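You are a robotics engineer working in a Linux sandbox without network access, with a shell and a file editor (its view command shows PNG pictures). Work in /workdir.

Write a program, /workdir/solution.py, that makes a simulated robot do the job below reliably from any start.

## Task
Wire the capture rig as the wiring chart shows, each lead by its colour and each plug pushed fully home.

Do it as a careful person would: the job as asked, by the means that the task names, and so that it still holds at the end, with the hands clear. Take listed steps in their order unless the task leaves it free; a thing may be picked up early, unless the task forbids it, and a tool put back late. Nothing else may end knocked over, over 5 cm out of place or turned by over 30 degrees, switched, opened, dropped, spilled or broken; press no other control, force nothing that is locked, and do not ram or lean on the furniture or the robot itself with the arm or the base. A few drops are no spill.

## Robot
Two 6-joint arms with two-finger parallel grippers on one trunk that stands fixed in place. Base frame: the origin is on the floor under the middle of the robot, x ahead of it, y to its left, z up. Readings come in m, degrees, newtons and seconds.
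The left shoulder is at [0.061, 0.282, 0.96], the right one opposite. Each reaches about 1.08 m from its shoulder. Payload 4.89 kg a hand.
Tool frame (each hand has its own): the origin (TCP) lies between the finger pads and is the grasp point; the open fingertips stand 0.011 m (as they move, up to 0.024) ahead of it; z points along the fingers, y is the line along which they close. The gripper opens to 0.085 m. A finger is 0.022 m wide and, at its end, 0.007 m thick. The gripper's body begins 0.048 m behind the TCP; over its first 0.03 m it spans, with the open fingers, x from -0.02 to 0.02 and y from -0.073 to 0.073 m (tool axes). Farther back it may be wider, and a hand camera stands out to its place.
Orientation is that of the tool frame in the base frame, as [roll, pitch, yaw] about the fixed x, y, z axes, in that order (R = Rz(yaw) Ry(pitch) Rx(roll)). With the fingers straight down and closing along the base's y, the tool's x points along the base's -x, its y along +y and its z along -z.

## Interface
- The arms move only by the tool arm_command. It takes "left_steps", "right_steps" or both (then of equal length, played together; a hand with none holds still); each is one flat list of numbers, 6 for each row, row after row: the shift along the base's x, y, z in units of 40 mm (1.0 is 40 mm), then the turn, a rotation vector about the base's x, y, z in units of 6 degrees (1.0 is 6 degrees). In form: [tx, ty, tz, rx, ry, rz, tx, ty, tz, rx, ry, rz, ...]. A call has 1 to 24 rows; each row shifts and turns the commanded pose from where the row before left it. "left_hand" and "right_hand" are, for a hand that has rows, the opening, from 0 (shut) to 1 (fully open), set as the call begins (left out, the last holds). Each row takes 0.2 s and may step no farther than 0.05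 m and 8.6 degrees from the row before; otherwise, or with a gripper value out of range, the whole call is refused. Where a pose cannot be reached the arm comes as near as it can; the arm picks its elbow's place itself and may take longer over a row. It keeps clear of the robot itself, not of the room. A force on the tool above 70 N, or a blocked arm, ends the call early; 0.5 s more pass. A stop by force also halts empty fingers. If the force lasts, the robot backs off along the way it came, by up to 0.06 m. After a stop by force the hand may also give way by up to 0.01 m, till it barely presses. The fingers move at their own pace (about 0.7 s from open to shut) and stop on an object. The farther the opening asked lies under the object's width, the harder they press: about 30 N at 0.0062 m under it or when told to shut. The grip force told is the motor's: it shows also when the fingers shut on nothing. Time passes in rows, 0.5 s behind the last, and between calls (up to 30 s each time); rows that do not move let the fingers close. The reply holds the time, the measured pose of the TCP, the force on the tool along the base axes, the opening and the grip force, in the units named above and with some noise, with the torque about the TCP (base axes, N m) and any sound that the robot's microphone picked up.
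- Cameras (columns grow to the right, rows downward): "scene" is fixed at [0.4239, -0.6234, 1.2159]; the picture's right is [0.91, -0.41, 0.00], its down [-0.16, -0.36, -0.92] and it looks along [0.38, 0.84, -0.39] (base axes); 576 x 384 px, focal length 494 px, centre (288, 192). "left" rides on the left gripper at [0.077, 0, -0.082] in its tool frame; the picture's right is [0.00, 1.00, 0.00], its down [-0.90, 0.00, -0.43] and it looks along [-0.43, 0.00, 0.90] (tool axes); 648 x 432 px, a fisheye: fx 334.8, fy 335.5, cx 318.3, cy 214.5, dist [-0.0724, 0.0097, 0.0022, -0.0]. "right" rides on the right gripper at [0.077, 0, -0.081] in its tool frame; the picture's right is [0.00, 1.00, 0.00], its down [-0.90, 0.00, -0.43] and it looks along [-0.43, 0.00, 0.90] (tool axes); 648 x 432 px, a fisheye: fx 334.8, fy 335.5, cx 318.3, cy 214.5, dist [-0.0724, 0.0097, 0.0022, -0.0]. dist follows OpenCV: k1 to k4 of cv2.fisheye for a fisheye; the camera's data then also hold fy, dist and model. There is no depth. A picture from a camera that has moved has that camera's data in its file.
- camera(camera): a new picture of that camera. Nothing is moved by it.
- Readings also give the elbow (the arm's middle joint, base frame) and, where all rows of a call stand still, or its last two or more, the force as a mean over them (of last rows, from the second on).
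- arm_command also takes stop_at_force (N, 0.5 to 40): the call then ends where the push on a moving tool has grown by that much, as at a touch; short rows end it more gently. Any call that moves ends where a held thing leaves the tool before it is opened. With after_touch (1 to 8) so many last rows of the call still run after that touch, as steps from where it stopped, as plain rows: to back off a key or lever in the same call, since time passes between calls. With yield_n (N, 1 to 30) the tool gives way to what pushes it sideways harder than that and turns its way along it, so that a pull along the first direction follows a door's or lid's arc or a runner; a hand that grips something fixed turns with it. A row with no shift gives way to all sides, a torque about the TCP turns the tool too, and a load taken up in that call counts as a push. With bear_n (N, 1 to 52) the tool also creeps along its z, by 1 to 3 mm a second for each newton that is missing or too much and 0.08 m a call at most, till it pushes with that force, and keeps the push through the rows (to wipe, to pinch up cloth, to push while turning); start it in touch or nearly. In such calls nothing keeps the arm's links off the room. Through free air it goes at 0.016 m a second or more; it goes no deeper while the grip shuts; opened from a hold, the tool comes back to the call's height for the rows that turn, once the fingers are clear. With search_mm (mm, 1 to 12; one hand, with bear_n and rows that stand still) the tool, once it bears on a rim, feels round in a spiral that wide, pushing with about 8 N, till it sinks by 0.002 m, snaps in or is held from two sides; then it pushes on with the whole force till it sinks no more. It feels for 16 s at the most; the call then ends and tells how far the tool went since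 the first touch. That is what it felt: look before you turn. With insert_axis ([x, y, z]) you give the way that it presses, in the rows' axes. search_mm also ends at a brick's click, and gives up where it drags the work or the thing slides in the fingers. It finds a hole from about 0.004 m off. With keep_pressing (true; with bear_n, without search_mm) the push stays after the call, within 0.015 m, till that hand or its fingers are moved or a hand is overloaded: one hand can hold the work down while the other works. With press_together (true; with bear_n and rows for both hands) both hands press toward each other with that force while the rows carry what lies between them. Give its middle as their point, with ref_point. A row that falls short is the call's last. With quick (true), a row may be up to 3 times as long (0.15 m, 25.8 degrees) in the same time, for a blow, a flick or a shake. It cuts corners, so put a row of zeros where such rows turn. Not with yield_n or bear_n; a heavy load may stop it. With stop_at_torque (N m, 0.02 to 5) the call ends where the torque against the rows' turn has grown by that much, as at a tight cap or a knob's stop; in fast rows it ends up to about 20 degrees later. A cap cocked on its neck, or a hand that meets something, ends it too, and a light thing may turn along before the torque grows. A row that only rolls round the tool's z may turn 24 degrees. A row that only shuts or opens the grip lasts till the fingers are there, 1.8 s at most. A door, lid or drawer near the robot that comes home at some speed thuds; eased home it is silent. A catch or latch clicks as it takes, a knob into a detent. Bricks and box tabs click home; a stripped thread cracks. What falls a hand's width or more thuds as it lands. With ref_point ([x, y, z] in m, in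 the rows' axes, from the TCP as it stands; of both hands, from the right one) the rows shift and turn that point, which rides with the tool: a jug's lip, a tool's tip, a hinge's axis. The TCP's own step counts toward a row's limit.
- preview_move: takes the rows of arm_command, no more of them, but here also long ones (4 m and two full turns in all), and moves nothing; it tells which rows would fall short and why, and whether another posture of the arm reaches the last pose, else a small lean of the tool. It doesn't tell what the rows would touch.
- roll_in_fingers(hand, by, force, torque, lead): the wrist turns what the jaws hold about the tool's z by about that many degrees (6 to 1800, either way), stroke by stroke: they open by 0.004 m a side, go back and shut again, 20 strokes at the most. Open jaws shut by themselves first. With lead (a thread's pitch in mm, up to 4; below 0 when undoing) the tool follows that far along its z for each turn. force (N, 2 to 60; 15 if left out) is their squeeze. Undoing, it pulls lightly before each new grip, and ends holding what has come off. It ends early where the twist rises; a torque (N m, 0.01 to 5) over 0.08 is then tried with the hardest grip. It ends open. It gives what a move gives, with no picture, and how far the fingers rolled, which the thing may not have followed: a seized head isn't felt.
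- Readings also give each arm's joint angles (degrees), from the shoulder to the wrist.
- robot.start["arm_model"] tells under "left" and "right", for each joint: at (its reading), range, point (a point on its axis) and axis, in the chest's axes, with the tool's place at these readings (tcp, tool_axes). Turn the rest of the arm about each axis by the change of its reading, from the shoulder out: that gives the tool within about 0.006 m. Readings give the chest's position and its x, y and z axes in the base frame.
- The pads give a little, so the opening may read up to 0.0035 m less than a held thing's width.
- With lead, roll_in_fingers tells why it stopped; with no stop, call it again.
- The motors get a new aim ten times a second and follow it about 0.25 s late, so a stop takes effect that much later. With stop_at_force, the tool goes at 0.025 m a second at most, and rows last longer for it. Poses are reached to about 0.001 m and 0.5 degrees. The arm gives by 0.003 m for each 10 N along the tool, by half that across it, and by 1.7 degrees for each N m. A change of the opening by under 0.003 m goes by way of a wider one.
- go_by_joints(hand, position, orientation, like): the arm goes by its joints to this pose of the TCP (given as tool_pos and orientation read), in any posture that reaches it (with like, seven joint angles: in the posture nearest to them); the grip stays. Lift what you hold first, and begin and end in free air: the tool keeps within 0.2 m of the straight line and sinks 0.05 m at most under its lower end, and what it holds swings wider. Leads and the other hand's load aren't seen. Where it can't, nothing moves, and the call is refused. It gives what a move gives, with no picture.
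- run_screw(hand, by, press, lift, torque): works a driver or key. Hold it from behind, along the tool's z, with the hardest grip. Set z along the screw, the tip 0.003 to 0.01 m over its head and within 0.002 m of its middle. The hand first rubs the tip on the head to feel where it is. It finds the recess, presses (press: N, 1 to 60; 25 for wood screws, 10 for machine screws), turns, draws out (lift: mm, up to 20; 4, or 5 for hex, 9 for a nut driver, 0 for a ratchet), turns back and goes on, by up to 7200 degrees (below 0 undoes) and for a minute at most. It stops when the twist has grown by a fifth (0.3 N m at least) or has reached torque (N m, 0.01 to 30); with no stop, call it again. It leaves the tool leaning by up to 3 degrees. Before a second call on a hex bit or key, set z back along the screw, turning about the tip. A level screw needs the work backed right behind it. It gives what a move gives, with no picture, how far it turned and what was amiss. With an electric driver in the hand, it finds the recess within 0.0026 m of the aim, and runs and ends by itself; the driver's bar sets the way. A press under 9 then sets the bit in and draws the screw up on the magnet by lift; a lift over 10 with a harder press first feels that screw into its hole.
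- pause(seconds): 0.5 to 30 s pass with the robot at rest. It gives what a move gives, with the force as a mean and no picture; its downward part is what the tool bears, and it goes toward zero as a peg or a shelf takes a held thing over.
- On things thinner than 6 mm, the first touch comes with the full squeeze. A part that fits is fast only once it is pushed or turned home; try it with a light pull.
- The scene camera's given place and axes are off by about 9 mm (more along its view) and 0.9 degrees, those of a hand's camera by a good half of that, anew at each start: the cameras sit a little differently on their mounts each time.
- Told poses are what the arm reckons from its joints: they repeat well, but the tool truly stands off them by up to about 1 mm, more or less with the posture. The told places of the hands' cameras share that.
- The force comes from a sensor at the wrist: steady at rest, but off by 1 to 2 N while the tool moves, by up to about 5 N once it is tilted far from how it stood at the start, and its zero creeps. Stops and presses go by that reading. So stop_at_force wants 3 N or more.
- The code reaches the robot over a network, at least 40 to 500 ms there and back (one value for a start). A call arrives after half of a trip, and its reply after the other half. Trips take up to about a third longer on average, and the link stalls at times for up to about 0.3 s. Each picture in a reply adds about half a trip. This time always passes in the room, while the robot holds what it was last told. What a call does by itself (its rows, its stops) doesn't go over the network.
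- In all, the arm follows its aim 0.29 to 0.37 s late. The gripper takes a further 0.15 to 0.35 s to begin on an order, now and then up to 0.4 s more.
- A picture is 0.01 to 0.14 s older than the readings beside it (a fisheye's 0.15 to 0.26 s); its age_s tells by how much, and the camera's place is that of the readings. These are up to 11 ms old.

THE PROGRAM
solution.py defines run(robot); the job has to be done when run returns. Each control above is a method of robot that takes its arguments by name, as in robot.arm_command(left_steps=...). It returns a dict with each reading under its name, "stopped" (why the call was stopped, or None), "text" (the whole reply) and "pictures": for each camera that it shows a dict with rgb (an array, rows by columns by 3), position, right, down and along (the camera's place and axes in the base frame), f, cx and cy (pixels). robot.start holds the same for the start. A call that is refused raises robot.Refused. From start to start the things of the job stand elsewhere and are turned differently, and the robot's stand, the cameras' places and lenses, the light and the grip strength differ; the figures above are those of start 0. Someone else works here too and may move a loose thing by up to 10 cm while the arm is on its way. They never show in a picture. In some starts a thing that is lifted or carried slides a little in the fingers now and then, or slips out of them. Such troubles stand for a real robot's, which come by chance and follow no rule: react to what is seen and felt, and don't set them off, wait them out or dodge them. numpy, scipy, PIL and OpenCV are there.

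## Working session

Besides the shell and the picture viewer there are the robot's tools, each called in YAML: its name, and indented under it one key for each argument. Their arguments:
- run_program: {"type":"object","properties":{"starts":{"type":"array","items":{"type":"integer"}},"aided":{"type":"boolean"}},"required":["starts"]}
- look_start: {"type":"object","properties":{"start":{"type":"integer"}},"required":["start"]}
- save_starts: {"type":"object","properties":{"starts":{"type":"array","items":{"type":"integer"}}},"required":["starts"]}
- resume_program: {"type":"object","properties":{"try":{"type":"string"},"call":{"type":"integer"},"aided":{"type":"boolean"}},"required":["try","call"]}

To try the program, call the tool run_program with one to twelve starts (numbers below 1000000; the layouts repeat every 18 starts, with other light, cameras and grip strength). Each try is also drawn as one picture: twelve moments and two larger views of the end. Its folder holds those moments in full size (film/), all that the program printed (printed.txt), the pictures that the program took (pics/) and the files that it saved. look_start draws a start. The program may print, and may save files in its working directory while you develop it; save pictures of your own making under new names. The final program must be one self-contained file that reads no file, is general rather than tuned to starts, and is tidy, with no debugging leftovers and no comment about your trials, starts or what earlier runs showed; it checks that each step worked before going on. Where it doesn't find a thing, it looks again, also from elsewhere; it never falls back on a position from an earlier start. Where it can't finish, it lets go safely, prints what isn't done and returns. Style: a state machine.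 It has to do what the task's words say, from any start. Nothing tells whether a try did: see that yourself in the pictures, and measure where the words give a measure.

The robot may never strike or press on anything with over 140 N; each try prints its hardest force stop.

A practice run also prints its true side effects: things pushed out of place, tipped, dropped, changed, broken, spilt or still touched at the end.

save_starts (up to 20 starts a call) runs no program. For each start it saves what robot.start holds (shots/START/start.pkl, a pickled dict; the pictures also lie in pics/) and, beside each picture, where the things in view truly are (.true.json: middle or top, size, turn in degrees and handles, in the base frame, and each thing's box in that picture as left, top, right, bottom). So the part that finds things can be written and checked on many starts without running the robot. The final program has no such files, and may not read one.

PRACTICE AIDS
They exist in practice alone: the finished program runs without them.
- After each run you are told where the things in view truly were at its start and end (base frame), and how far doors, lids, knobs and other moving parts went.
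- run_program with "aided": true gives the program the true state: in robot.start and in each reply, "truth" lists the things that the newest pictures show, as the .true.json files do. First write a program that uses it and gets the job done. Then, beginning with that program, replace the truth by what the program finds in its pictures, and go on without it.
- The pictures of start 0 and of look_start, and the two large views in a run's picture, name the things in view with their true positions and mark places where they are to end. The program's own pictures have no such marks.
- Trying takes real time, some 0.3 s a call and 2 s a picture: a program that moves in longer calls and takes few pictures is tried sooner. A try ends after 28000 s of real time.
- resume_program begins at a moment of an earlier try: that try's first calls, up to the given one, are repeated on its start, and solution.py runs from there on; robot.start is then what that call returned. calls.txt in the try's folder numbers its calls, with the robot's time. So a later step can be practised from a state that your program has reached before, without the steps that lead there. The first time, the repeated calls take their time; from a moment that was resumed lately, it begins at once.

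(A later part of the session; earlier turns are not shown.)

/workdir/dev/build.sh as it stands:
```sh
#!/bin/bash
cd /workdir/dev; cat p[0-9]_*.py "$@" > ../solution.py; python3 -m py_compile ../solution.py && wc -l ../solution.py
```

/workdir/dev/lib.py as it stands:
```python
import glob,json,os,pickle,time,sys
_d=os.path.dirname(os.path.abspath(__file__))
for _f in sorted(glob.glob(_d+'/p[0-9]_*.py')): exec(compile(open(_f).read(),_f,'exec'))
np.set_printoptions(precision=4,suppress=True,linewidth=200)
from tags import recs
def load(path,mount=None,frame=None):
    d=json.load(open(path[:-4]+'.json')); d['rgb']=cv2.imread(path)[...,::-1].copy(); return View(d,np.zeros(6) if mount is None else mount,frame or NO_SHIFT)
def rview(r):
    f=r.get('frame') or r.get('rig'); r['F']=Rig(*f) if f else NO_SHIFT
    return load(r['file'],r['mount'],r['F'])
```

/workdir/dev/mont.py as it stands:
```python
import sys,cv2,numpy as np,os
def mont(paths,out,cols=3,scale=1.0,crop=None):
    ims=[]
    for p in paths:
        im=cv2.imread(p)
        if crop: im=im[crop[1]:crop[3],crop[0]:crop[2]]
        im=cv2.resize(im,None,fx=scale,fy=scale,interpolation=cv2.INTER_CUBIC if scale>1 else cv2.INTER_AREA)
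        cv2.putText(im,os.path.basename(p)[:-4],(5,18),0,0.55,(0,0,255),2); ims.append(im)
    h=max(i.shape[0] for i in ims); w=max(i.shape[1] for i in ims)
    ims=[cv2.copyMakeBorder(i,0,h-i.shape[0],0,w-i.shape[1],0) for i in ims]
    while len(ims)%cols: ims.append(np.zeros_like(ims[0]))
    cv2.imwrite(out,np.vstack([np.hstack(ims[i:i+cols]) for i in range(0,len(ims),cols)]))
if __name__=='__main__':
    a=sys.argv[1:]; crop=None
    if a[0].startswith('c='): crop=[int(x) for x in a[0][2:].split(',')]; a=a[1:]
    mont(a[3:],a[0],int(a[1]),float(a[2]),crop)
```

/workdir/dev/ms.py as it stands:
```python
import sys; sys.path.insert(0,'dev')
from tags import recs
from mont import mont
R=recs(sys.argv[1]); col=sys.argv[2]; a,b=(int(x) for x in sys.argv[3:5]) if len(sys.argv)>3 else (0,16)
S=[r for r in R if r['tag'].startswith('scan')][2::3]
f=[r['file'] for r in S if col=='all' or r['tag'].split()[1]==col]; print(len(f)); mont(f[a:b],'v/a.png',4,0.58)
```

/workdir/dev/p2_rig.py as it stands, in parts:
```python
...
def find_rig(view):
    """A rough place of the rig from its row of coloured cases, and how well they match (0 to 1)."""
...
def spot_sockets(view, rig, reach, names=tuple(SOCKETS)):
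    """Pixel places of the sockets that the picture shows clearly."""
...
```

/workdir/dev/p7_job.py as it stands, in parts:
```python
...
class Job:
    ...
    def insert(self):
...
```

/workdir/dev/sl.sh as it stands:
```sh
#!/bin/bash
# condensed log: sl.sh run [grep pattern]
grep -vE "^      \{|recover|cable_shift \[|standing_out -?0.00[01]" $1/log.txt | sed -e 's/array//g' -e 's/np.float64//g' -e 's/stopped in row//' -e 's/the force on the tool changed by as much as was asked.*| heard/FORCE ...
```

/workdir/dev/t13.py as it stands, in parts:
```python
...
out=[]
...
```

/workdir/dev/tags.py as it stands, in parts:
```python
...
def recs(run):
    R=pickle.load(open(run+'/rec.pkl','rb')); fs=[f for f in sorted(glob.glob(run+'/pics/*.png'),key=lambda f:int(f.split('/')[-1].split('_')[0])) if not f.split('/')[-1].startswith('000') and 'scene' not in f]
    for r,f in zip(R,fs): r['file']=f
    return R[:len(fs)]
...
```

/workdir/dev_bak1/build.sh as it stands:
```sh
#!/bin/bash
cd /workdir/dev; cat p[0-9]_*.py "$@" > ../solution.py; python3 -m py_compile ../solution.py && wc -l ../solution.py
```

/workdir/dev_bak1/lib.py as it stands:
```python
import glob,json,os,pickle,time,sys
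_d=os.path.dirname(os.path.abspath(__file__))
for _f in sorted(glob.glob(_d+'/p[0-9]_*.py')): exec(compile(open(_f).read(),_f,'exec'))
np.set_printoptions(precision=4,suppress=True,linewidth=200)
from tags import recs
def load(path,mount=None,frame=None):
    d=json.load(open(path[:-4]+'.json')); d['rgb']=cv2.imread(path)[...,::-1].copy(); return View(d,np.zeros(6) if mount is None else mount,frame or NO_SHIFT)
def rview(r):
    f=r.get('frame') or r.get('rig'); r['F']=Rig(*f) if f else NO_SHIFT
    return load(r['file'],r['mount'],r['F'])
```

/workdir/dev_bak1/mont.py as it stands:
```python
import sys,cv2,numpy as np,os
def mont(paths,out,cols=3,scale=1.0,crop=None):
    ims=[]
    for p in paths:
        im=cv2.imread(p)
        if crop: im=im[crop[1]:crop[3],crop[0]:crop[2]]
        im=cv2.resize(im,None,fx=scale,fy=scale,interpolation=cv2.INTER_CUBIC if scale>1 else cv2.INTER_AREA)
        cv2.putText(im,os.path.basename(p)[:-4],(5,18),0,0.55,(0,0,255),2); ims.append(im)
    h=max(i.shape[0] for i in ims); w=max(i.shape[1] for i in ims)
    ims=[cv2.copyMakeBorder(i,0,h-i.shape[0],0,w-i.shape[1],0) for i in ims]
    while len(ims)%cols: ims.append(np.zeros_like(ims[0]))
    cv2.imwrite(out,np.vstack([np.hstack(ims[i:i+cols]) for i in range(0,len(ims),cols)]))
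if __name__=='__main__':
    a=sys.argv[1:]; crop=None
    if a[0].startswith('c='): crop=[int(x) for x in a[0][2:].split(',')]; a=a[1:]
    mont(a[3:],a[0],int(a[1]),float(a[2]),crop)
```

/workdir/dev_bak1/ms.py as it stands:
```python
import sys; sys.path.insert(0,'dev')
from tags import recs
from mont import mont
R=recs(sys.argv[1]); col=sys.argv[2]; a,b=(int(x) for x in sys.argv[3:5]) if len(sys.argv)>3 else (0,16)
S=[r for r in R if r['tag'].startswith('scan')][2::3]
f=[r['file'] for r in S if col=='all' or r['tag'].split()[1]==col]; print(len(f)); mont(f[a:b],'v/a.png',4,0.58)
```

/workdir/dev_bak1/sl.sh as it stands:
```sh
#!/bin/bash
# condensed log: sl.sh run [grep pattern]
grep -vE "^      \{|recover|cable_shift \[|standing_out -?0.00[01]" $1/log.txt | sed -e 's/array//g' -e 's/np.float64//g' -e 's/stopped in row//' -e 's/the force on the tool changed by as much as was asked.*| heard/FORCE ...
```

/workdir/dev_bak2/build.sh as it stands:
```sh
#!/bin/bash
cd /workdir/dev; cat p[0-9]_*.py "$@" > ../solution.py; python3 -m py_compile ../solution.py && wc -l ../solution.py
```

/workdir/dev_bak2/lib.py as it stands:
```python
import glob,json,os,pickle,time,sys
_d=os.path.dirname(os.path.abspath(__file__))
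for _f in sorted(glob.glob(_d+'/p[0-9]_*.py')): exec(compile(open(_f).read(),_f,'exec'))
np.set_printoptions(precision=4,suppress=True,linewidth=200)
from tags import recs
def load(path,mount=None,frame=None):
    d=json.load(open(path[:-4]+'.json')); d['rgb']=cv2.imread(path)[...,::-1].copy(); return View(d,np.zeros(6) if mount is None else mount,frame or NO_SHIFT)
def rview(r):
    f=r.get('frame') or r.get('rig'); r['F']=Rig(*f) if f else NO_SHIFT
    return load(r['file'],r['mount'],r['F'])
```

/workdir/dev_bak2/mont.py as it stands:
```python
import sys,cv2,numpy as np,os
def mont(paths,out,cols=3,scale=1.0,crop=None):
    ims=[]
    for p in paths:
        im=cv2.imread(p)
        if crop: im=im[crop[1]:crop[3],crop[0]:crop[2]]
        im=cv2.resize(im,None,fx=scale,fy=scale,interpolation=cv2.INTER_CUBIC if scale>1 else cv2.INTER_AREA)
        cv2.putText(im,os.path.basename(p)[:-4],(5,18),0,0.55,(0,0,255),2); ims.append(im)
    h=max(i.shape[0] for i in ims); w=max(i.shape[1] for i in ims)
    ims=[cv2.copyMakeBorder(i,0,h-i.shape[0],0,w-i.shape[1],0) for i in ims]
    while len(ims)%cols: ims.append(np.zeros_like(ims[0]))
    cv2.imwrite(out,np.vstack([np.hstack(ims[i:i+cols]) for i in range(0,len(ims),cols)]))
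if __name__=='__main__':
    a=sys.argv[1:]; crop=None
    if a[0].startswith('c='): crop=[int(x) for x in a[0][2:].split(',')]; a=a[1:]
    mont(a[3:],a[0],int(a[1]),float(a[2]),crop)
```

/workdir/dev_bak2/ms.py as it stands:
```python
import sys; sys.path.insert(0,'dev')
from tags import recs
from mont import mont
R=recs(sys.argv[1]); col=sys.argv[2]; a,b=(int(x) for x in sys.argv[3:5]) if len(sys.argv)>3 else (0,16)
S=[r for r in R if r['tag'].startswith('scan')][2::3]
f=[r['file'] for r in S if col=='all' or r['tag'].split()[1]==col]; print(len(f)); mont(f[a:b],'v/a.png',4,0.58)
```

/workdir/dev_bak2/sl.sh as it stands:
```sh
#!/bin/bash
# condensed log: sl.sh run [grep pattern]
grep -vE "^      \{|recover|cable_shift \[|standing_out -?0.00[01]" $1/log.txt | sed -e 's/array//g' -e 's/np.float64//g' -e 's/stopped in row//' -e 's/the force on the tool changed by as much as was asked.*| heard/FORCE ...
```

View /workdir/v/a.png

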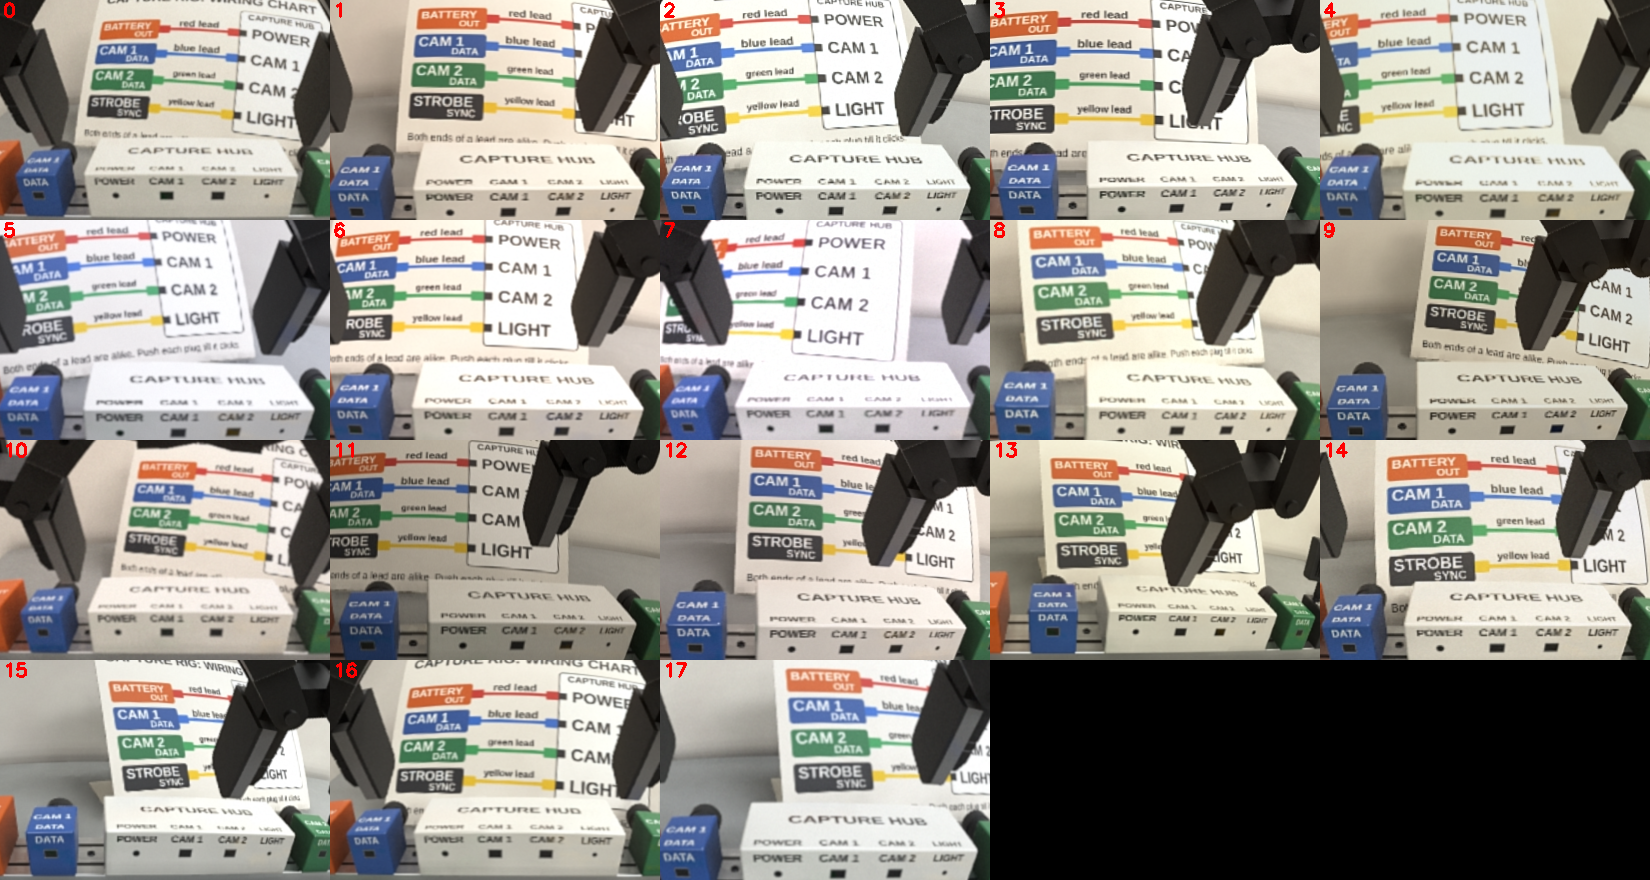

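```bash
cd /workdir && dev/build.sh debug.py
```

```text
1516 ../solution.py
```

run_program:
  starts: [1012,1018,1021,1016,1023,1025,500011,500013,500016,500018,500020,500007]

```text
start 1012: the program ran to its end; ended at 822 s after 332 calls; force stops 0; side effects: none; picture: runs/017_start1012/film.png
truly, at the start (base frame, m): red lead middle [0.543, 0.243, 0.712]; red plug middle [0.597, 0.121, 0.746], turned 25.0 degrees; red plug middle [0.627, 0.168, 0.746], turned -47.0 degrees; blue lead middle [0.614, -0.202, 0.744]; blue plug middle [0.612, -0.058, 0.747], turned -6.0 degrees; blue plug middle [0.654, -0.086, 0.747], turned -6.0 degrees; green lead middle [0.663, 0.223, 0.743]; green plug middle [0.702, 0.09, 0.747], turned -155.0 degrees; green plug middle [0.741, 0.12, 0.747], turned -152.0 degrees; yellow lead middle [0.696, -0.143, 0.744]; yellow plug middle [0.729, -0.006, 0.746], turned -21.0 degrees; yellow plug middle [0.768, -0.036, 0.746], turned -23.0 degrees
truly, at the end (base frame, m): red lead middle [0.676, 0.194, 0.766]; red plug middle [0.798, 0.093, 0.79], turned -90.0 degrees; red plug middle [0.798, 0.275, 0.79], turned -89.0 degrees; blue lead middle [0.672, 0.107, 0.764]; blue plug middle [0.8, 0.18, 0.79], turned -90.0 degrees; blue plug middle [0.8, 0.041, 0.79], turned -90.0 degrees; green lead middle [0.672, -0.076, 0.765]; green plug middle [0.8, -0.15, 0.79], turned -90.0 degrees; green plug middle [0.8, -0.011, 0.79], turned -90.0 degrees; yellow lead middle [0.674, -0.152, 0.766]; yellow plug middle [0.8, -0.063, 0.79], turned -90.0 degrees; yellow plug middle [0.8, -0.235, 0.79], turned -90.0 degrees; roller post middle [0.683, -0.595, 0.764], turned -90.0 degrees; roller post middle [0.689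, -0.65, 0.764], turned -90.0 degrees; roller post middle [0.683, -0.705, 0.764], turned -90.0 degrees; stage platter middle [0.823, -0.68, 0.759], turned -80.0 degrees
red lead: no plug lies ready to be taken; laying it anew
All eight plugs are home.

start 1018: the program ran to its end; ended at 674 s after 290 calls; force stops 0; side effects: none; picture: runs/017_start1018/film.png
truly, at the start (base frame, m): red lead middle [0.726, 0.328, 0.743]; red plug middle [0.687, 0.193, 0.746], turned 173.0 degrees; red plug middle [0.736, 0.204, 0.746], turned 173.0 degrees; blue lead middle [0.748, -0.21, 0.746]; blue plug middle [0.673, -0.088, 0.747], turned 21.0 degrees; blue plug middle [0.725, -0.086, 0.748], turned 20.0 degrees; green lead middle [0.795, 0.213, 0.743]; green plug middle [0.783, 0.071, 0.747], turned -175.0 degrees; green plug middle [0.83, 0.091, 0.747], turned -175.0 degrees; yellow lead middle [0.766, -0.148, 0.744]; yellow plug middle [0.784, -0.01, 0.746], turned -16.0 degrees; yellow plug middle [0.827, -0.033, 0.746], turned -17.0 degrees
truly, at the end (base frame, m): red lead middle [0.725, 0.237, 0.766]; red plug middle [0.848, 0.143, 0.79], turned -90.0 degrees; red plug middle [0.848, 0.325, 0.79], turned -90.0 degrees; blue lead middle [0.722, 0.157, 0.764]; blue plug middle [0.85, 0.23, 0.79], turned -90.0 degrees; blue plug middle [0.85, 0.091, 0.79], turned -90.0 degrees; green lead middle [0.722, -0.026, 0.764]; green plug middle [0.85, -0.1, 0.79], turned -90.0 degrees; green plug middle [0.85, 0.039, 0.79], turned -90.0 degrees; yellow lead middle [0.724, -0.102, 0.766]; yellow plug middle [0.85, -0.013, 0.79], turned -90.0 degrees; yellow plug middle [0.85, -0.185, 0.79], turned -90.0 degrees; roller post middle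 [0.733, -0.545, 0.764], turned -90.0 degrees; roller post middle [0.739, -0.6, 0.764], turned -90.0 degrees; roller post middle [0.733, -0.655, 0.764], turned -90.0 degrees
  return _methods._mean(a, axis=axis, dtype=dtype,
  ret = ret.dtype.type(ret / rcount)
All eight plugs are home.

start 1021: the program ran to its end; ended at 743 s after 332 calls; force stops 0; side effects: none; picture: runs/017_start1021/film.png
truly, at the start (base frame, m): red lead middle [0.745, 0.132, 0.76]; red plug middle [0.646, 0.034, 0.746], turned -152.0 degrees; red plug middle [0.704, 0.019, 0.746], turned -118.0 degrees; blue lead middle [0.705, -0.339, 0.743]; blue plug middle [0.681, -0.199, 0.747], turned 0.0 degrees; blue plug middle [0.729, -0.215, 0.747], turned 0.0 degrees; green lead middle [0.735, 0.105, 0.744]; green plug middle [0.763, -0.04, 0.747], turned -158.0 degrees; green plug middle [0.835, 0.019, 0.747], turned -146.0 degrees; yellow lead middle [0.765, -0.274, 0.743]; yellow plug middle [0.755, -0.13, 0.746], turned -15.0 degrees; yellow plug middle [0.798, -0.157, 0.746], turned -15.0 degrees
truly, at the end (base frame, m): red lead middle [0.725, 0.086, 0.766]; red plug middle [0.848, -0.007, 0.79], turned -90.0 degrees; red plug middle [0.848, 0.175, 0.79], turned -90.0 degrees; blue lead middle [0.722, 0.007, 0.764]; blue plug middle [0.849, 0.08, 0.79], turned -90.0 degrees; blue plug middle [0.85, -0.059, 0.79], turned -90.0 degrees; green lead middle [0.723, -0.189, 0.769]; green plug middle [0.85, -0.111, 0.79], turned 90.0 degrees; green plug middle [0.85, -0.25, 0.79], turned 90.0 degrees; yellow lead middle [0.726, -0.262, 0.766]; yellow plug middle [0.85, -0.163, 0.79], turned -90.0 degrees; yellow plug middle [0.85, -0.335, 0.79],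 turned -90.0 degrees; roller post middle [0.733, -0.695, 0.764], turned -90.0 degrees; roller post middle [0.739, -0.75, 0.764], turned -90.0 degrees
All eight plugs are home.

start 1016: the program ran to its end; ended at 735 s after 327 calls; force stops 0; side effects: none; picture: runs/017_start1016/film.png
truly, at the start (base frame, m): red lead middle [0.576, 0.205, 0.741]; red plug middle [0.604, 0.067, 0.746], turned -159.0 degrees; red plug middle [0.643, 0.1, 0.746], turned -159.0 degrees; blue lead middle [0.689, -0.302, 0.743]; blue plug middle [0.609, -0.184, 0.747], turned 25.0 degrees; blue plug middle [0.659, -0.179, 0.747], turned 22.0 degrees; green lead middle [0.736, 0.227, 0.743]; green plug middle [0.726, 0.085, 0.747], turned -175.0 degrees; green plug middle [0.772, 0.106, 0.747], turned -175.0 degrees; yellow lead middle [0.753, -0.309, 0.744]; yellow plug middle [0.733, -0.158, 0.746], turned 2.0 degrees; yellow plug middle [0.771, -0.197, 0.746], turned 11.0 degrees; roller post middle [0.683, -0.645, 0.764], turned -90.0 degrees
truly, at the end (base frame, m): red lead middle [0.675, 0.138, 0.766]; red plug middle [0.798, 0.043, 0.79], turned -90.0 degrees; red plug middle [0.798, 0.225, 0.79], turned -90.0 degrees; blue lead middle [0.672, 0.057, 0.764]; blue plug middle [0.799, 0.13, 0.79], turned -90.0 degrees; blue plug middle [0.8, -0.009, 0.79], turned -90.0 degrees; green lead middle [0.672, -0.125, 0.764]; green plug middle [0.8, -0.2, 0.79], turned -90.0 degrees; green plug middle [0.8, -0.061, 0.79], turned -90.0 degrees; yellow lead middle [0.674, -0.201, 0.766]; yellow plug middle [0.8, -0.113, 0.79], turned -90.0 degrees; yellow plug middle [0.8, -0.285, 0.79], turned -90.0 degrees; roller post middle [0.683, -0.645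, 0.764], turned -90.0 degrees; roller post middle [0.689, -0.7, 0.764], turned -90.0 degrees; roller post middle [0.683, -0.755, 0.764], turned -90.0 degrees
All eight plugs are home.

start 1023: the program ran to its end; ended at 805 s after 336 calls; force stops 0; side effects: none; picture: runs/017_start1023/film.png
truly, at the start (base frame, m): red lead middle [0.66, 0.17, 0.744]; red plug middle [0.667, 0.026, 0.746], turned -169.0 degrees; red plug middle [0.711, 0.059, 0.746], turned -166.0 degrees; blue lead middle [0.711, -0.207, 0.744]; blue plug middle [0.681, -0.068, 0.747], turned 4.0 degrees; blue plug middle [0.73, -0.081, 0.747], turned 1.0 degrees; green lead middle [0.723, 0.197, 0.744]; green plug middle [0.774, 0.064, 0.747], turned -150.0 degrees; green plug middle [0.807, 0.102, 0.747], turned -150.0 degrees; yellow lead middle [0.741, -0.236, 0.744]; yellow plug middle [0.782, -0.11, 0.747], turned -32.0 degrees; yellow plug middle [0.815, -0.123, 0.746], turned -23.0 degrees
truly, at the end (base frame, m): red lead middle [0.725, 0.138, 0.766]; red plug middle [0.848, 0.043, 0.79], turned -90.0 degrees; red plug middle [0.848, 0.225, 0.79], turned -90.0 degrees; blue lead middle [0.722, 0.057, 0.764]; blue plug middle [0.849, 0.13, 0.79], turned -90.0 degrees; blue plug middle [0.849, -0.009, 0.79], turned -90.0 degrees; green lead middle [0.722, -0.125, 0.765]; green plug middle [0.85, -0.199, 0.79], turned -90.0 degrees; green plug middle [0.85, -0.06, 0.79], turned -90.0 degrees; yellow lead middle [0.724, -0.201, 0.765]; yellow plug middle [0.85, -0.113, 0.79], turned -90.0 degrees; yellow plug middle [0.85, -0.285, 0.79], turned -90.0 degrees; roller post middle [0.733, -0.645, 0.764], turned -90.0 degrees; roller post middle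 [0.739, -0.7, 0.764], turned -90.0 degrees; roller post middle [0.733, -0.755, 0.764], turned -90.0 degrees
All eight plugs are home.

start 1025: the program ran to its end; ended at 734 s after 298 calls; force stops 0; side effects: none; picture: runs/017_start1025/film.png
truly, at the start (base frame, m): red lead middle [0.613, 0.22, 0.743]; red plug middle [0.635, 0.081, 0.746], turned -162.0 degrees; red plug middle [0.675, 0.111, 0.746], turned -162.0 degrees; blue lead middle [0.697, -0.183, 0.744]; blue plug middle [0.613, -0.065, 0.747], turned 30.0 degrees; blue plug middle [0.661, -0.067, 0.747], turned 28.0 degrees; green lead middle [0.762, 0.177, 0.743]; green plug middle [0.721, 0.044, 0.747], turned 167.0 degrees; green plug middle [0.772, 0.049, 0.747], turned 167.0 degrees; yellow lead middle [0.769, -0.206, 0.743]; yellow plug middle [0.723, -0.072, 0.746], turned 11.0 degrees; yellow plug middle [0.773, -0.079, 0.746], turned 9.0 degrees; roller post middle [0.683, -0.595, 0.764], turned -90.0 degrees; roller post middle [0.689, -0.65, 0.764], turned -90.0 degrees
truly, at the end (base frame, m): red lead middle [0.675, 0.188, 0.766]; red plug middle [0.798, 0.093, 0.79], turned -90.0 degrees; red plug middle [0.798, 0.275, 0.79], turned -90.0 degrees; blue lead middle [0.672, 0.108, 0.764]; blue plug middle [0.799, 0.18, 0.79], turned -90.0 degrees; blue plug middle [0.799, 0.041, 0.789], turned -90.0 degrees; green lead middle [0.672, -0.083, 0.764]; green plug middle [0.799, -0.149, 0.789], turned -90.0 degrees; green plug middle [0.8, -0.01, 0.79], turned -90.0 degrees; yellow lead middle [0.674, -0.152, 0.766]; yellow plug middle [0.8, -0.063, 0.79], turned -90.0 degrees; yellow plug middle [0.8, -0.235, 0.79], turned -90.0 degrees; roller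 post middle [0.683, -0.595, 0.764], turned -90.0 degrees; roller post middle [0.689, -0.65, 0.764], turned -90.0 degrees; roller post middle [0.683, -0.705, 0.764], turned -90.0 degrees; stage platter middle [0.823, -0.68, 0.759], turned -80.0 degrees
All eight plugs are home.

start 500011: the program ran to its end; ended at 662 s after 296 calls; force stops 0; side effects: none; picture: runs/017_start500011/film.png
truly, at the start (base frame, m): red lead middle [0.631, 0.348, 0.743]; red plug middle [0.632, 0.207, 0.746], turned -170.0 degrees; red plug middle [0.677, 0.234, 0.747], turned -171.0 degrees; blue lead middle [0.629, -0.206, 0.743]; blue plug middle [0.624, -0.064, 0.747], turned -7.0 degrees; blue plug middle [0.67, -0.086, 0.747], turned -7.0 degrees; green lead middle [0.704, 0.192, 0.743]; green plug middle [0.739, 0.054, 0.747], turned -156.0 degrees; green plug middle [0.777, 0.088, 0.747], turned -156.0 degrees; yellow lead middle [0.78, -0.191, 0.743]; yellow plug middle [0.725, -0.067, 0.746], turned 27.0 degrees; yellow plug middle [0.776, -0.059, 0.746], turned 27.0 degrees; roller post middle [0.683, -0.545, 0.764], turned -90.0 degrees; roller post middle [0.689, -0.6, 0.764], turned -90.0 degrees
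truly, at the end (base frame, m): red lead middle [0.675, 0.237, 0.765]; red plug middle [0.798, 0.143, 0.79], turned -90.0 degrees; red plug middle [0.798, 0.325, 0.79], turned -90.0 degrees; blue lead middle [0.672, 0.158, 0.764]; blue plug middle [0.799, 0.23, 0.79], turned -90.0 degrees; blue plug middle [0.799, 0.091, 0.789], turned -90.0 degrees; green lead middle [0.672, -0.027, 0.764]; green plug middle [0.799, -0.1, 0.79], turned -90.0 degrees; green plug middle [0.799, 0.039, 0.789], turned -90.0 degrees; yellow lead middle [0.675, -0.089, 0.767]; yellow plug middle [0.8, -0.013, 0.79], turned -90.0 degrees; yellow plug middle [0.8, -0.185, 0.79], turned -90.0 degrees; roller post middle [0.683, -0.545, 0.764], turned -90.0 degrees; roller post middle [0.689, -0.6, 0.764], turned -90.0 degrees; roller post middle [0.683, -0.655, 0.764], turned -90.0 degrees; stage platter middle [0.823, -0.63, 0.759], turned -80.0 degrees
All eight plugs are home.

start 500013: the program ran to its end; ended at 688 s after 301 calls; force stops 0; side effects: none; picture: runs/017_start500013/film.png
truly, at the start (base frame, m): red lead middle [0.609, 0.119, 0.743]; red plug middle [0.619, -0.021, 0.746], turned -166.0 degrees; red plug middle [0.662, 0.006, 0.746], turned -166.0 degrees; blue lead middle [0.671, -0.167, 0.743]; blue plug middle [0.723, -0.07, 0.747], turned -3.0 degrees; blue plug middle [0.77, -0.089, 0.747], turned -3.0 degrees; green lead middle [0.747, 0.235, 0.743]; green plug middle [0.725, 0.095, 0.747], turned -179.0 degrees; green plug middle [0.773, 0.111, 0.747], turned -179.0 degrees; yellow lead middle [0.764, -0.288, 0.743]; yellow plug middle [0.715, -0.154, 0.746], turned 11.0 degrees; yellow plug middle [0.765, -0.161, 0.746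], turned 11.0 degrees; roller post middle [0.683, -0.645, 0.764], turned -90.0 degrees
truly, at the end (base frame, m): red lead middle [0.675, 0.138, 0.765]; red plug middle [0.798, 0.043, 0.789], turned -90.0 degrees; red plug middle [0.798, 0.225, 0.79], turned -90.0 degrees; blue lead middle [0.691, 0.101, 0.765]; blue plug middle [0.799, 0.13, 0.79], turned -90.0 degrees; blue plug middle [0.8, -0.009, 0.79], turned -90.0 degrees; green lead middle [0.672, -0.126, 0.764]; green plug middle [0.8, -0.2, 0.79], turned -90.0 degrees; green plug middle [0.8, -0.061, 0.79], turned -90.0 degrees; yellow lead middle [0.674, -0.202, 0.766]; yellow plug middle [0.8, -0.113, 0.79], turned -90.0 degrees; yellow plug middle [0.8, -0.285, 0.79], turned -90.0 degrees; roller post middle [0.683, -0.645, 0.764], turned -90.0 degrees; roller post middle [0.689, -0.7, 0.764], turned -90.0 degrees; roller post middle [0.683, -0.755, 0.764], turned -90.0 degrees
All eight plugs are home.

start 500016: the program ran to its end; ended at 776 s after 331 calls; force stops 0; side effects: none; picture: runs/017_start500016/film.png
truly, at the start (base frame, m): red lead middle [0.58, 0.193, 0.741]; red plug middle [0.64, 0.066, 0.746], turned -145.0 degrees; red plug middle [0.671, 0.107, 0.746], turned -145.0 degrees; blue lead middle [0.584, -0.151, 0.742]; blue plug middle [0.617, -0.013, 0.747], turned -23.0 degrees; blue plug middle [0.655, -0.046, 0.747], turned -23.0 degrees; green lead middle [0.776, 0.231, 0.743]; green plug middle [0.725, 0.105, 0.747], turned 156.0 degrees; green plug middle [0.775, 0.1, 0.747], turned 156.0 degrees; yellow lead middle [0.724, -0.234, 0.743]; yellow plug middle [0.732, -0.091, 0.746], turned -13.0 degrees; yellow plug middle [0.776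, -0.117, 0.746], turned -13.0 degrees
truly, at the end (base frame, m): red lead middle [0.675, 0.137, 0.766]; red plug middle [0.798, 0.043, 0.79], turned -90.0 degrees; red plug middle [0.798, 0.225, 0.79], turned -90.0 degrees; blue lead middle [0.672, 0.057, 0.764]; blue plug middle [0.799, 0.13, 0.79], turned -90.0 degrees; blue plug middle [0.8, -0.009, 0.79], turned -90.0 degrees; green lead middle [0.673, -0.142, 0.763]; green plug middle [0.799, -0.2, 0.79], turned -90.0 degrees; green plug middle [0.799, -0.061, 0.789], turned -90.0 degrees; yellow lead middle [0.674, -0.202, 0.766]; yellow plug middle [0.8, -0.113, 0.79], turned -90.0 degrees; yellow plug middle [0.8, -0.285, 0.79], turned -90.0 degrees; roller post middle [0.683, -0.645, 0.764], turned -90.0 degrees; roller post middle [0.689, -0.7, 0.764], turned -90.0 degrees; roller post middle [0.683, -0.755, 0.764], turned -90.0 degrees
green lead: no plug lies ready to be taken; laying it anew
green lead: it lay awkwardly and was drawn aside
green lead: no plug lies ready to be taken; laying it anew
All eight plugs are home.

start 500018: the program ran to its end; ended at 672 s after 306 calls; force stops 0; side effects: none; picture: runs/017_start500018/film.png
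truly, at the start (base frame, m): red lead middle [0.644, 0.273, 0.743]; red plug middle [0.604, 0.139, 0.746], turned 173.0 degrees; red plug middle [0.654, 0.149, 0.746], turned 173.0 degrees; blue lead middle [0.597, -0.21, 0.743]; blue plug middle [0.601, -0.068, 0.747], turned -11.0 degrees; blue plug middle [0.645, -0.093, 0.747], turned -11.0 degrees; green lead middle [0.675, 0.162, 0.744]; green plug middle [0.665, 0.019, 0.747], turned -155.0 degrees; green plug middle [0.701, 0.053, 0.747], turned -155.0 degrees; yellow lead middle [0.776, -0.182, 0.743]; yellow plug middle [0.716, -0.061, 0.746], turned 29.0 degrees; yellow plug middle [0.766, -0.051, 0.746], turned 29.0 degrees
truly, at the end (base frame, m): red lead middle [0.675, 0.187, 0.766]; red plug middle [0.798, 0.093, 0.79], turned -90.0 degrees; red plug middle [0.798, 0.275, 0.79], turned -90.0 degrees; blue lead middle [0.672, 0.107, 0.765]; blue plug middle [0.8, 0.18, 0.79], turned -90.0 degrees; blue plug middle [0.799, 0.041, 0.79], turned -90.0 degrees; green lead middle [0.679, -0.053, 0.765]; green plug middle [0.8, -0.15, 0.79], turned -90.0 degrees; green plug middle [0.8, -0.011, 0.79], turned -90.0 degrees; yellow lead middle [0.675, -0.14, 0.766]; yellow plug middle [0.8, -0.063, 0.79], turned -90.0 degrees; yellow plug middle [0.8, -0.235, 0.79], turned -90.0 degrees; roller post middle [0.683, -0.595, 0.764], turned -90.0 degrees; roller post middle [0.689, -0.65, 0.764], turned -90.0 degrees; roller post middle [0.683, -0.705, 0.764], turned -90.0 degrees; stage platter middle [0.823, -0.68, 0.759], turned -80.0 degrees
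All eight plugs are home.

start 500020: the program ran to its end; ended at 695 s after 303 calls; force stops 0; side effects: none; picture: runs/017_start500020/film.png
truly, at the start (base frame, m): red lead middle [0.706, 0.26, 0.743]; red plug middle [0.685, 0.121, 0.746], turned -179.0 degrees; red plug middle [0.732, 0.137, 0.746], turned -179.0 degrees; blue lead middle [0.636, -0.182, 0.742]; blue plug middle [0.656, -0.041, 0.747], turned -17.0 degrees; blue plug middle [0.697, -0.071, 0.747], turned -17.0 degrees; green lead middle [0.81, 0.253, 0.743]; green plug middle [0.769, 0.119, 0.747], turned 167.0 degrees; green plug middle [0.819, 0.124, 0.747], turned 167.0 degrees; yellow lead middle [0.792, -0.123, 0.743]; yellow plug middle [0.755, 0.014, 0.746], turned 6.0 degrees; yellow plug middle [0.804, 0.003, 0.746], turned 6.0 degrees; roller post middle [0.733, -0.545, 0.764], turned -90.0 degrees
truly, at the end (base frame, m): red lead middle [0.725, 0.236, 0.766]; red plug middle [0.848, 0.143, 0.79], turned -90.0 degrees; red plug middle [0.848, 0.325, 0.79], turned -90.0 degrees; blue lead middle [0.722, 0.157, 0.764]; blue plug middle [0.85, 0.23, 0.79], turned -90.0 degrees; blue plug middle [0.85, 0.091, 0.79], turned -90.0 degrees; green lead middle [0.722, -0.034, 0.765]; green plug middle [0.849, -0.1, 0.79], turned -90.0 degrees; green plug middle [0.849, 0.039, 0.79], turned -90.0 degrees; yellow lead middle [0.724, -0.102, 0.766]; yellow plug middle [0.85, -0.013, 0.79], turned -90.0 degrees; yellow plug middle [0.85, -0.185, 0.79], turned -90.0 degrees; roller post middle [0.733, -0.545, 0.764], turned -90.0 degrees; roller post middle [0.739, -0.6, 0.764], turned -90.0 degrees; roller post middle [0.733, -0.655, 0.764], turned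 -90.0 degrees
All eight plugs are home.

start 500007: the program ran to its end; ended at 708 s after 298 calls; force stops 0; side effects: none; picture: runs/017_start500007/film.png
truly, at the start (base frame, m): red lead middle [0.613, 0.15, 0.743]; red plug middle [0.63, 0.011, 0.746], turned -164.0 degrees; red plug middle [0.672, 0.04, 0.746], turned -164.0 degrees; blue lead middle [0.665, -0.337, 0.743]; blue plug middle [0.634, -0.198, 0.747], turned 3.0 degrees; blue plug middle [0.683, -0.211, 0.747], turned 3.0 degrees; green lead middle [0.752, 0.158, 0.743]; green plug middle [0.732, 0.017, 0.747], turned -179.0 degrees; green plug middle [0.78, 0.034, 0.747], turned -179.0 degrees; yellow lead middle [0.743, -0.306, 0.743]; yellow plug middle [0.715, -0.166, 0.746], turned 2.0 degrees; yellow plug middle [0.764, -0.18, 0.746], turned 2.0 degrees
truly, at the end (base frame, m): red lead middle [0.675, 0.138, 0.766]; red plug middle [0.798, 0.043, 0.79], turned -90.0 degrees; red plug middle [0.798, 0.225, 0.79], turned -90.0 degrees; blue lead middle [0.672, 0.057, 0.764]; blue plug middle [0.799, 0.13, 0.79], turned -90.0 degrees; blue plug middle [0.8, -0.009, 0.79], turned -90.0 degrees; green lead middle [0.672, -0.126, 0.764]; green plug middle [0.8, -0.199, 0.79], turned -90.0 degrees; green plug middle [0.8, -0.06, 0.79], turned -90.0 degrees; yellow lead middle [0.674, -0.201, 0.766]; yellow plug middle [0.8, -0.113, 0.79], turned -90.0 degrees; yellow plug middle [0.8, -0.285, 0.79], turned -90.0 degrees; roller post middle [0.683, -0.645, 0.764], turned -90.0 degrees; roller post middle [0.689, -0.7, 0.764], turned -90.0 degrees; roller post middle [0.683, -0.755, 0.764], turned -90.0 degrees
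All eight plugs are home.
```

```bash
cd /workdir; python3 - <<'EOF'
import sys; sys.path.insert(0,'dev')
from lib import *
import warnings
for run in sorted(glob.glob('runs/01[357]_*')):
    R=recs(run); out=[]
    for hand in ('left','right'):
        S=[r for r in R if r['tag'].startswith('survey') and r['hand']==hand]
        v=load(S[0]['file']); rig,score=find_rig(v); sp=spot_sockets(v,rig,0.02)
        out.append((len(S),round(score,2),len(sp)))
    print(run[5:],out, end=' | ')
EOF
for s in 1012 500016; do echo; dev/sl.sh runs/017_start$s "plug_room|SETBACK|plan_cable" 170 | tail -22 | head -16; done
```

```text
013_start18 [(5, 0.94, 7), (5, 0.95, 6)] | 013_start21 [(5, 0.85, 7), (5, 0.96, 7)] | 013_start25 [(5, 0.92, 7), (5, 0.69, 3)] | 013_start27 [(5, 0.91, 7), (5, 0.89, 8)] | 013_start44 [(5, 0.76, 7), (5, 0.83, 8)] | 013_start49 [(5, 0.95, 3), (5, 0.87, 7)] | 013_start58 [(5, 0.87, 7), (5, 0.82, 7)] | 013_start64 [(5, 0.96, 7), (5, 0.85, 6)] | 013_start67 [(5, 0.85, 6), (5, 0.87, 7)] | 013_start69 [(5, 0.83, 6), (5, 0.95, 6)] | 013_start71 [(5, 0.95, 8), (5, 0.96, 5)] | 013_start76 [(5, 0.89, 7), (5, 0.94, 7)] | 015_start72 [(5, 0.92, 8), (5, 0.81, 6)] | 015_start73 [(5, 0.91, 8), (5, 0.96, 6)] | 015_start74 [(5, 0.77, 4), (5, 0.78, 6)] | 015_start77 [(5, 0.92, 7), (5, 0.82, 7)] | 015_start78 [(5, 0.92, 8), (5, 0.95, 6)] | 015_start80 [(5, 0.92, 6), (5, 0.96, 7)] | 015_start82 [(5, 0.88, 7), (5, 0.87, 6)] | 015_start83 [(5, 0.95, 3), (5, 0.95, 7)] | 015_start85 [(5, 0.86, 6), (5, 0.66, 3)] | 015_start87 [(5, 0.95, 7), (5, 0.76, 5)] | 015_start89 [(5, 0.96, 4), (5, 0.76, 4)] | 015_start94 [(5, 0.92, 7), (5, 0.9, 7)] | 017_start1012 [(5, 0.92, 8), (5, 0.79, 6)] | 017_start1016 [(5, 0.9, 7), (5, 0.92, 8)] | 017_start1018 [(5, 0.95, 6), (5, 0.69, 0)] | 017_start1021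 [(5, 0.88, 6), (5, 0.77, 6)] | 017_start1023 [(5, 0.9, 7), (5, 0.94, 6)] | 017_start1025 [(5, 0.94, 6), (5, 0.94, 7)] | 017_start500007 [(5, 0.93, 7), (5, 0.9, 8)] | 017_start500011 [(5, 0.96, 6), (5, 0.95, 7)] | 017_start500013 [(5, 0.8, 6), (5, 0.93, 8)] | 017_start500016 [(5, 0.84, 7), (5, 0.92, 8)] | 017_start500018 [(5, 0.76, 5), (5, 0.96, 6)] | 017_start500020 [(5, 0.92, 7), (5, 0.85, 6)] | 
[40-40 t=65 cpu=0.1] plan_cable right -> TAKE_CABLE (([ -0.2222, -0.3058, -0.0282, -37.1468, 0. , 0. ]), 0.217, 0.223, -90, ([-0. , 0.0286]), np.True_, -0.47, ([-0.12 , -
[60-60 t=120 cpu=0.1] plan_cable right -> TAKE_CABLE (([-0.1876, -0.2185, 0.0262, 57.9241, 0. , 0. ]), 0.219, 0.221, 90, ([0. , 0.0738]), np.True_, -0.3, ([-0.12 , -0.318
[78-78 t=173 cpu=0.1] plan_cable left -> TAKE_CABLE (([-0.192 , 0.2902, -0.0282, 28.114 , 0. , 0. ]), 0.22, 0.22, 90, ([0. , 0.0001]), np.True_, -0.09, ([-0.12 , 0.1902, 
[96-96 t=225 cpu=0.0] plan_cable left -> TAKE_CABLE (([ -0.305 , 0.285 , -0.0682, -50.9396, 0. , 0. ]), 0.162, 0.278, 90, ([0. , 0.0748]), np.True_, 0.3, ([-0.12 , 0.385,
[116-116 t=284 cpu=0.1] plan_cable right -> TAKE_CABLE (([ -0.2953, -0.506 , -0.0359, -86.5966, 0. , 0. ]), 0.216, 0.224, -90, ([-0. , 0.0077]), np.True_, 0.09, ([-0.12 ,
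 plug_room (0.0297, ([-0.0673, -0.0542, -0.043 , -1.3493, 0. , 1.2106]))
 plug_room (0.0314, ([-0.0576, -0.1411, -0.043 , -2.4959, 0. , -5.8376]))
 plug_room (0.0298, ([-0.0628, -0.0486, -0.043 , 14.7152, 0. , -1.4957]))
 plug_room (0.0302, ([-0.0659, 0.0435, -0.043 , 1.2289, 0. , -1.0707]))
 plug_room (0.0293, ([-0.0624, 0.1326, -0.043 , -4.6192, 0. , 0.8103]))
 plug_room (0.0293, ([ -0.0629, 0.039 , -0.043 , -13.0171, 0. , -0.9813]))
 plug_room (0.0303, ([-0.0552, -0.3602, -0.044 , 10.6455, 0. , -1.826 ]))
 plug_room (0.0302, ([-0.0954, -0.2686, -0.044 , 18.4744, 0. , -1.9044]))
 plug_room (0.0307, ([ -0.062 , -0.3566, -0.044 , -50.9033, 0. , -12.2705]))
 plug_room (0.0216, ([-0.0207, 0.286 , -0.044 , -6.9092, 0. , -0.7621]))
 plug_room (0.0078, ([-0.1093, 0.2854, -0.0404, 3.5454, 0.219 , 14.5178]))

[59-59 t=112 cpu=0.2] plan_cable right -> TAKE_CABLE (([ -0.1174, -0.2877, -0.0282, -31.13 , 0. , 0. ]), 0.22, 0.22, -90, ([-0. , 0.0172]), np.True_, -0.3, ([-0.12 , -0.3
[79-79 t=164 cpu=0.1] plan_cable left -> TAKE_CABLE (([-0.0325, 0.3583, -0.0282, -6.1353, 0. , 0. ]), 0.219, 0.221, 90, ([0. , 0.0064]), np.True_, -0.09, ([-0.12 , 0.2583
[98-98 t=217 cpu=0.1] plan_cable left -> TAKE_CABLE (([-0.2895, 0.298 , -0.0369, 48.3737, 0. , 0. ]), 0.218, 0.222, 90, ([-0. , -0.01]), np.True_, 0.3, ([-0.12 , 0.398, 0
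[117-117 t=269 cpu=0.1] plan_cable right -> TAKE_CABLE (([-0.2963, -0.4806, -0.0379, 81.9345, 0. , 0. ]), 0.219, 0.221, 90, ([0. , 0.0161]), np.True_, 0.09, ([-0.12 , -0.
 SETBACK green no plug lies ready to be taken; laying it anew
[135-135 t=323 cpu=0.1] plan_cable right -> TAKE_CABLE (([-0.1669, -0.0529, -0.0282, 5.0424, 0. , 0. ]), 0.067, 0.067, -90, ([ 0. , -0.0749]), False, -0.09, ([-0.1669, 0.
 SETBACK green it lay awkwardly and was drawn aside
 plug_room (0.0301, ([ -0.0757, -0.0839, -0.043 , -32.8936, 0. , 4.2943]))
 plug_room (-0.0163, ([ -0.0618, 0.022 , -0.043 , -12.325 , 0. , 1.3813]))
 plug_room (-0.0113, ([-0.0606, 0.0257, -0.043 , 20.1252, 0. , -1.8855]))
 SETBACK green no plug lies ready to be taken; laying it anew
[170-170 t=405 cpu=0.2] plan_cable right -> TAKE_CABLE (([-0.127 , -0.0027, -0.0282, 31.8576, 0. , 0. ]), 0.033, 0.033, 0, ([0.075, 0. ]), True, -0.09000000000000001, ([-
 plug_room (0.031, ([-0.0765, -0.0894, -0.043 , -0.6749, 0. , 0.3733]))
 plug_room (0.0295, ([-0.0614, 0.0454, -0.043 , 0.0827, 0. , -0.3281]))
 plug_room (0.0296, ([-0.0682, 0.1347, -0.043 , 0.4413, 0. , 0.0796]))
 plug_room (0.0292, ([ -0.0585, 0.0408, -0.043 , -13.8512, 0. , -2.3798]))
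```

```bash
cd /workdir && python3 dev/ms.py runs/017_start500016 green 0 12; cp v/a.png v/b.png; python3 dev/ms.py runs/017_start1012 red 0 12; python3 -c "
import cv2,numpy as np
a,b=cv2.imread('v/a.png'),cv2.imread('v/b.png'); cv2.imwrite('v/a.png',np.vstack([a,b]))"
```

```text
5
5
```

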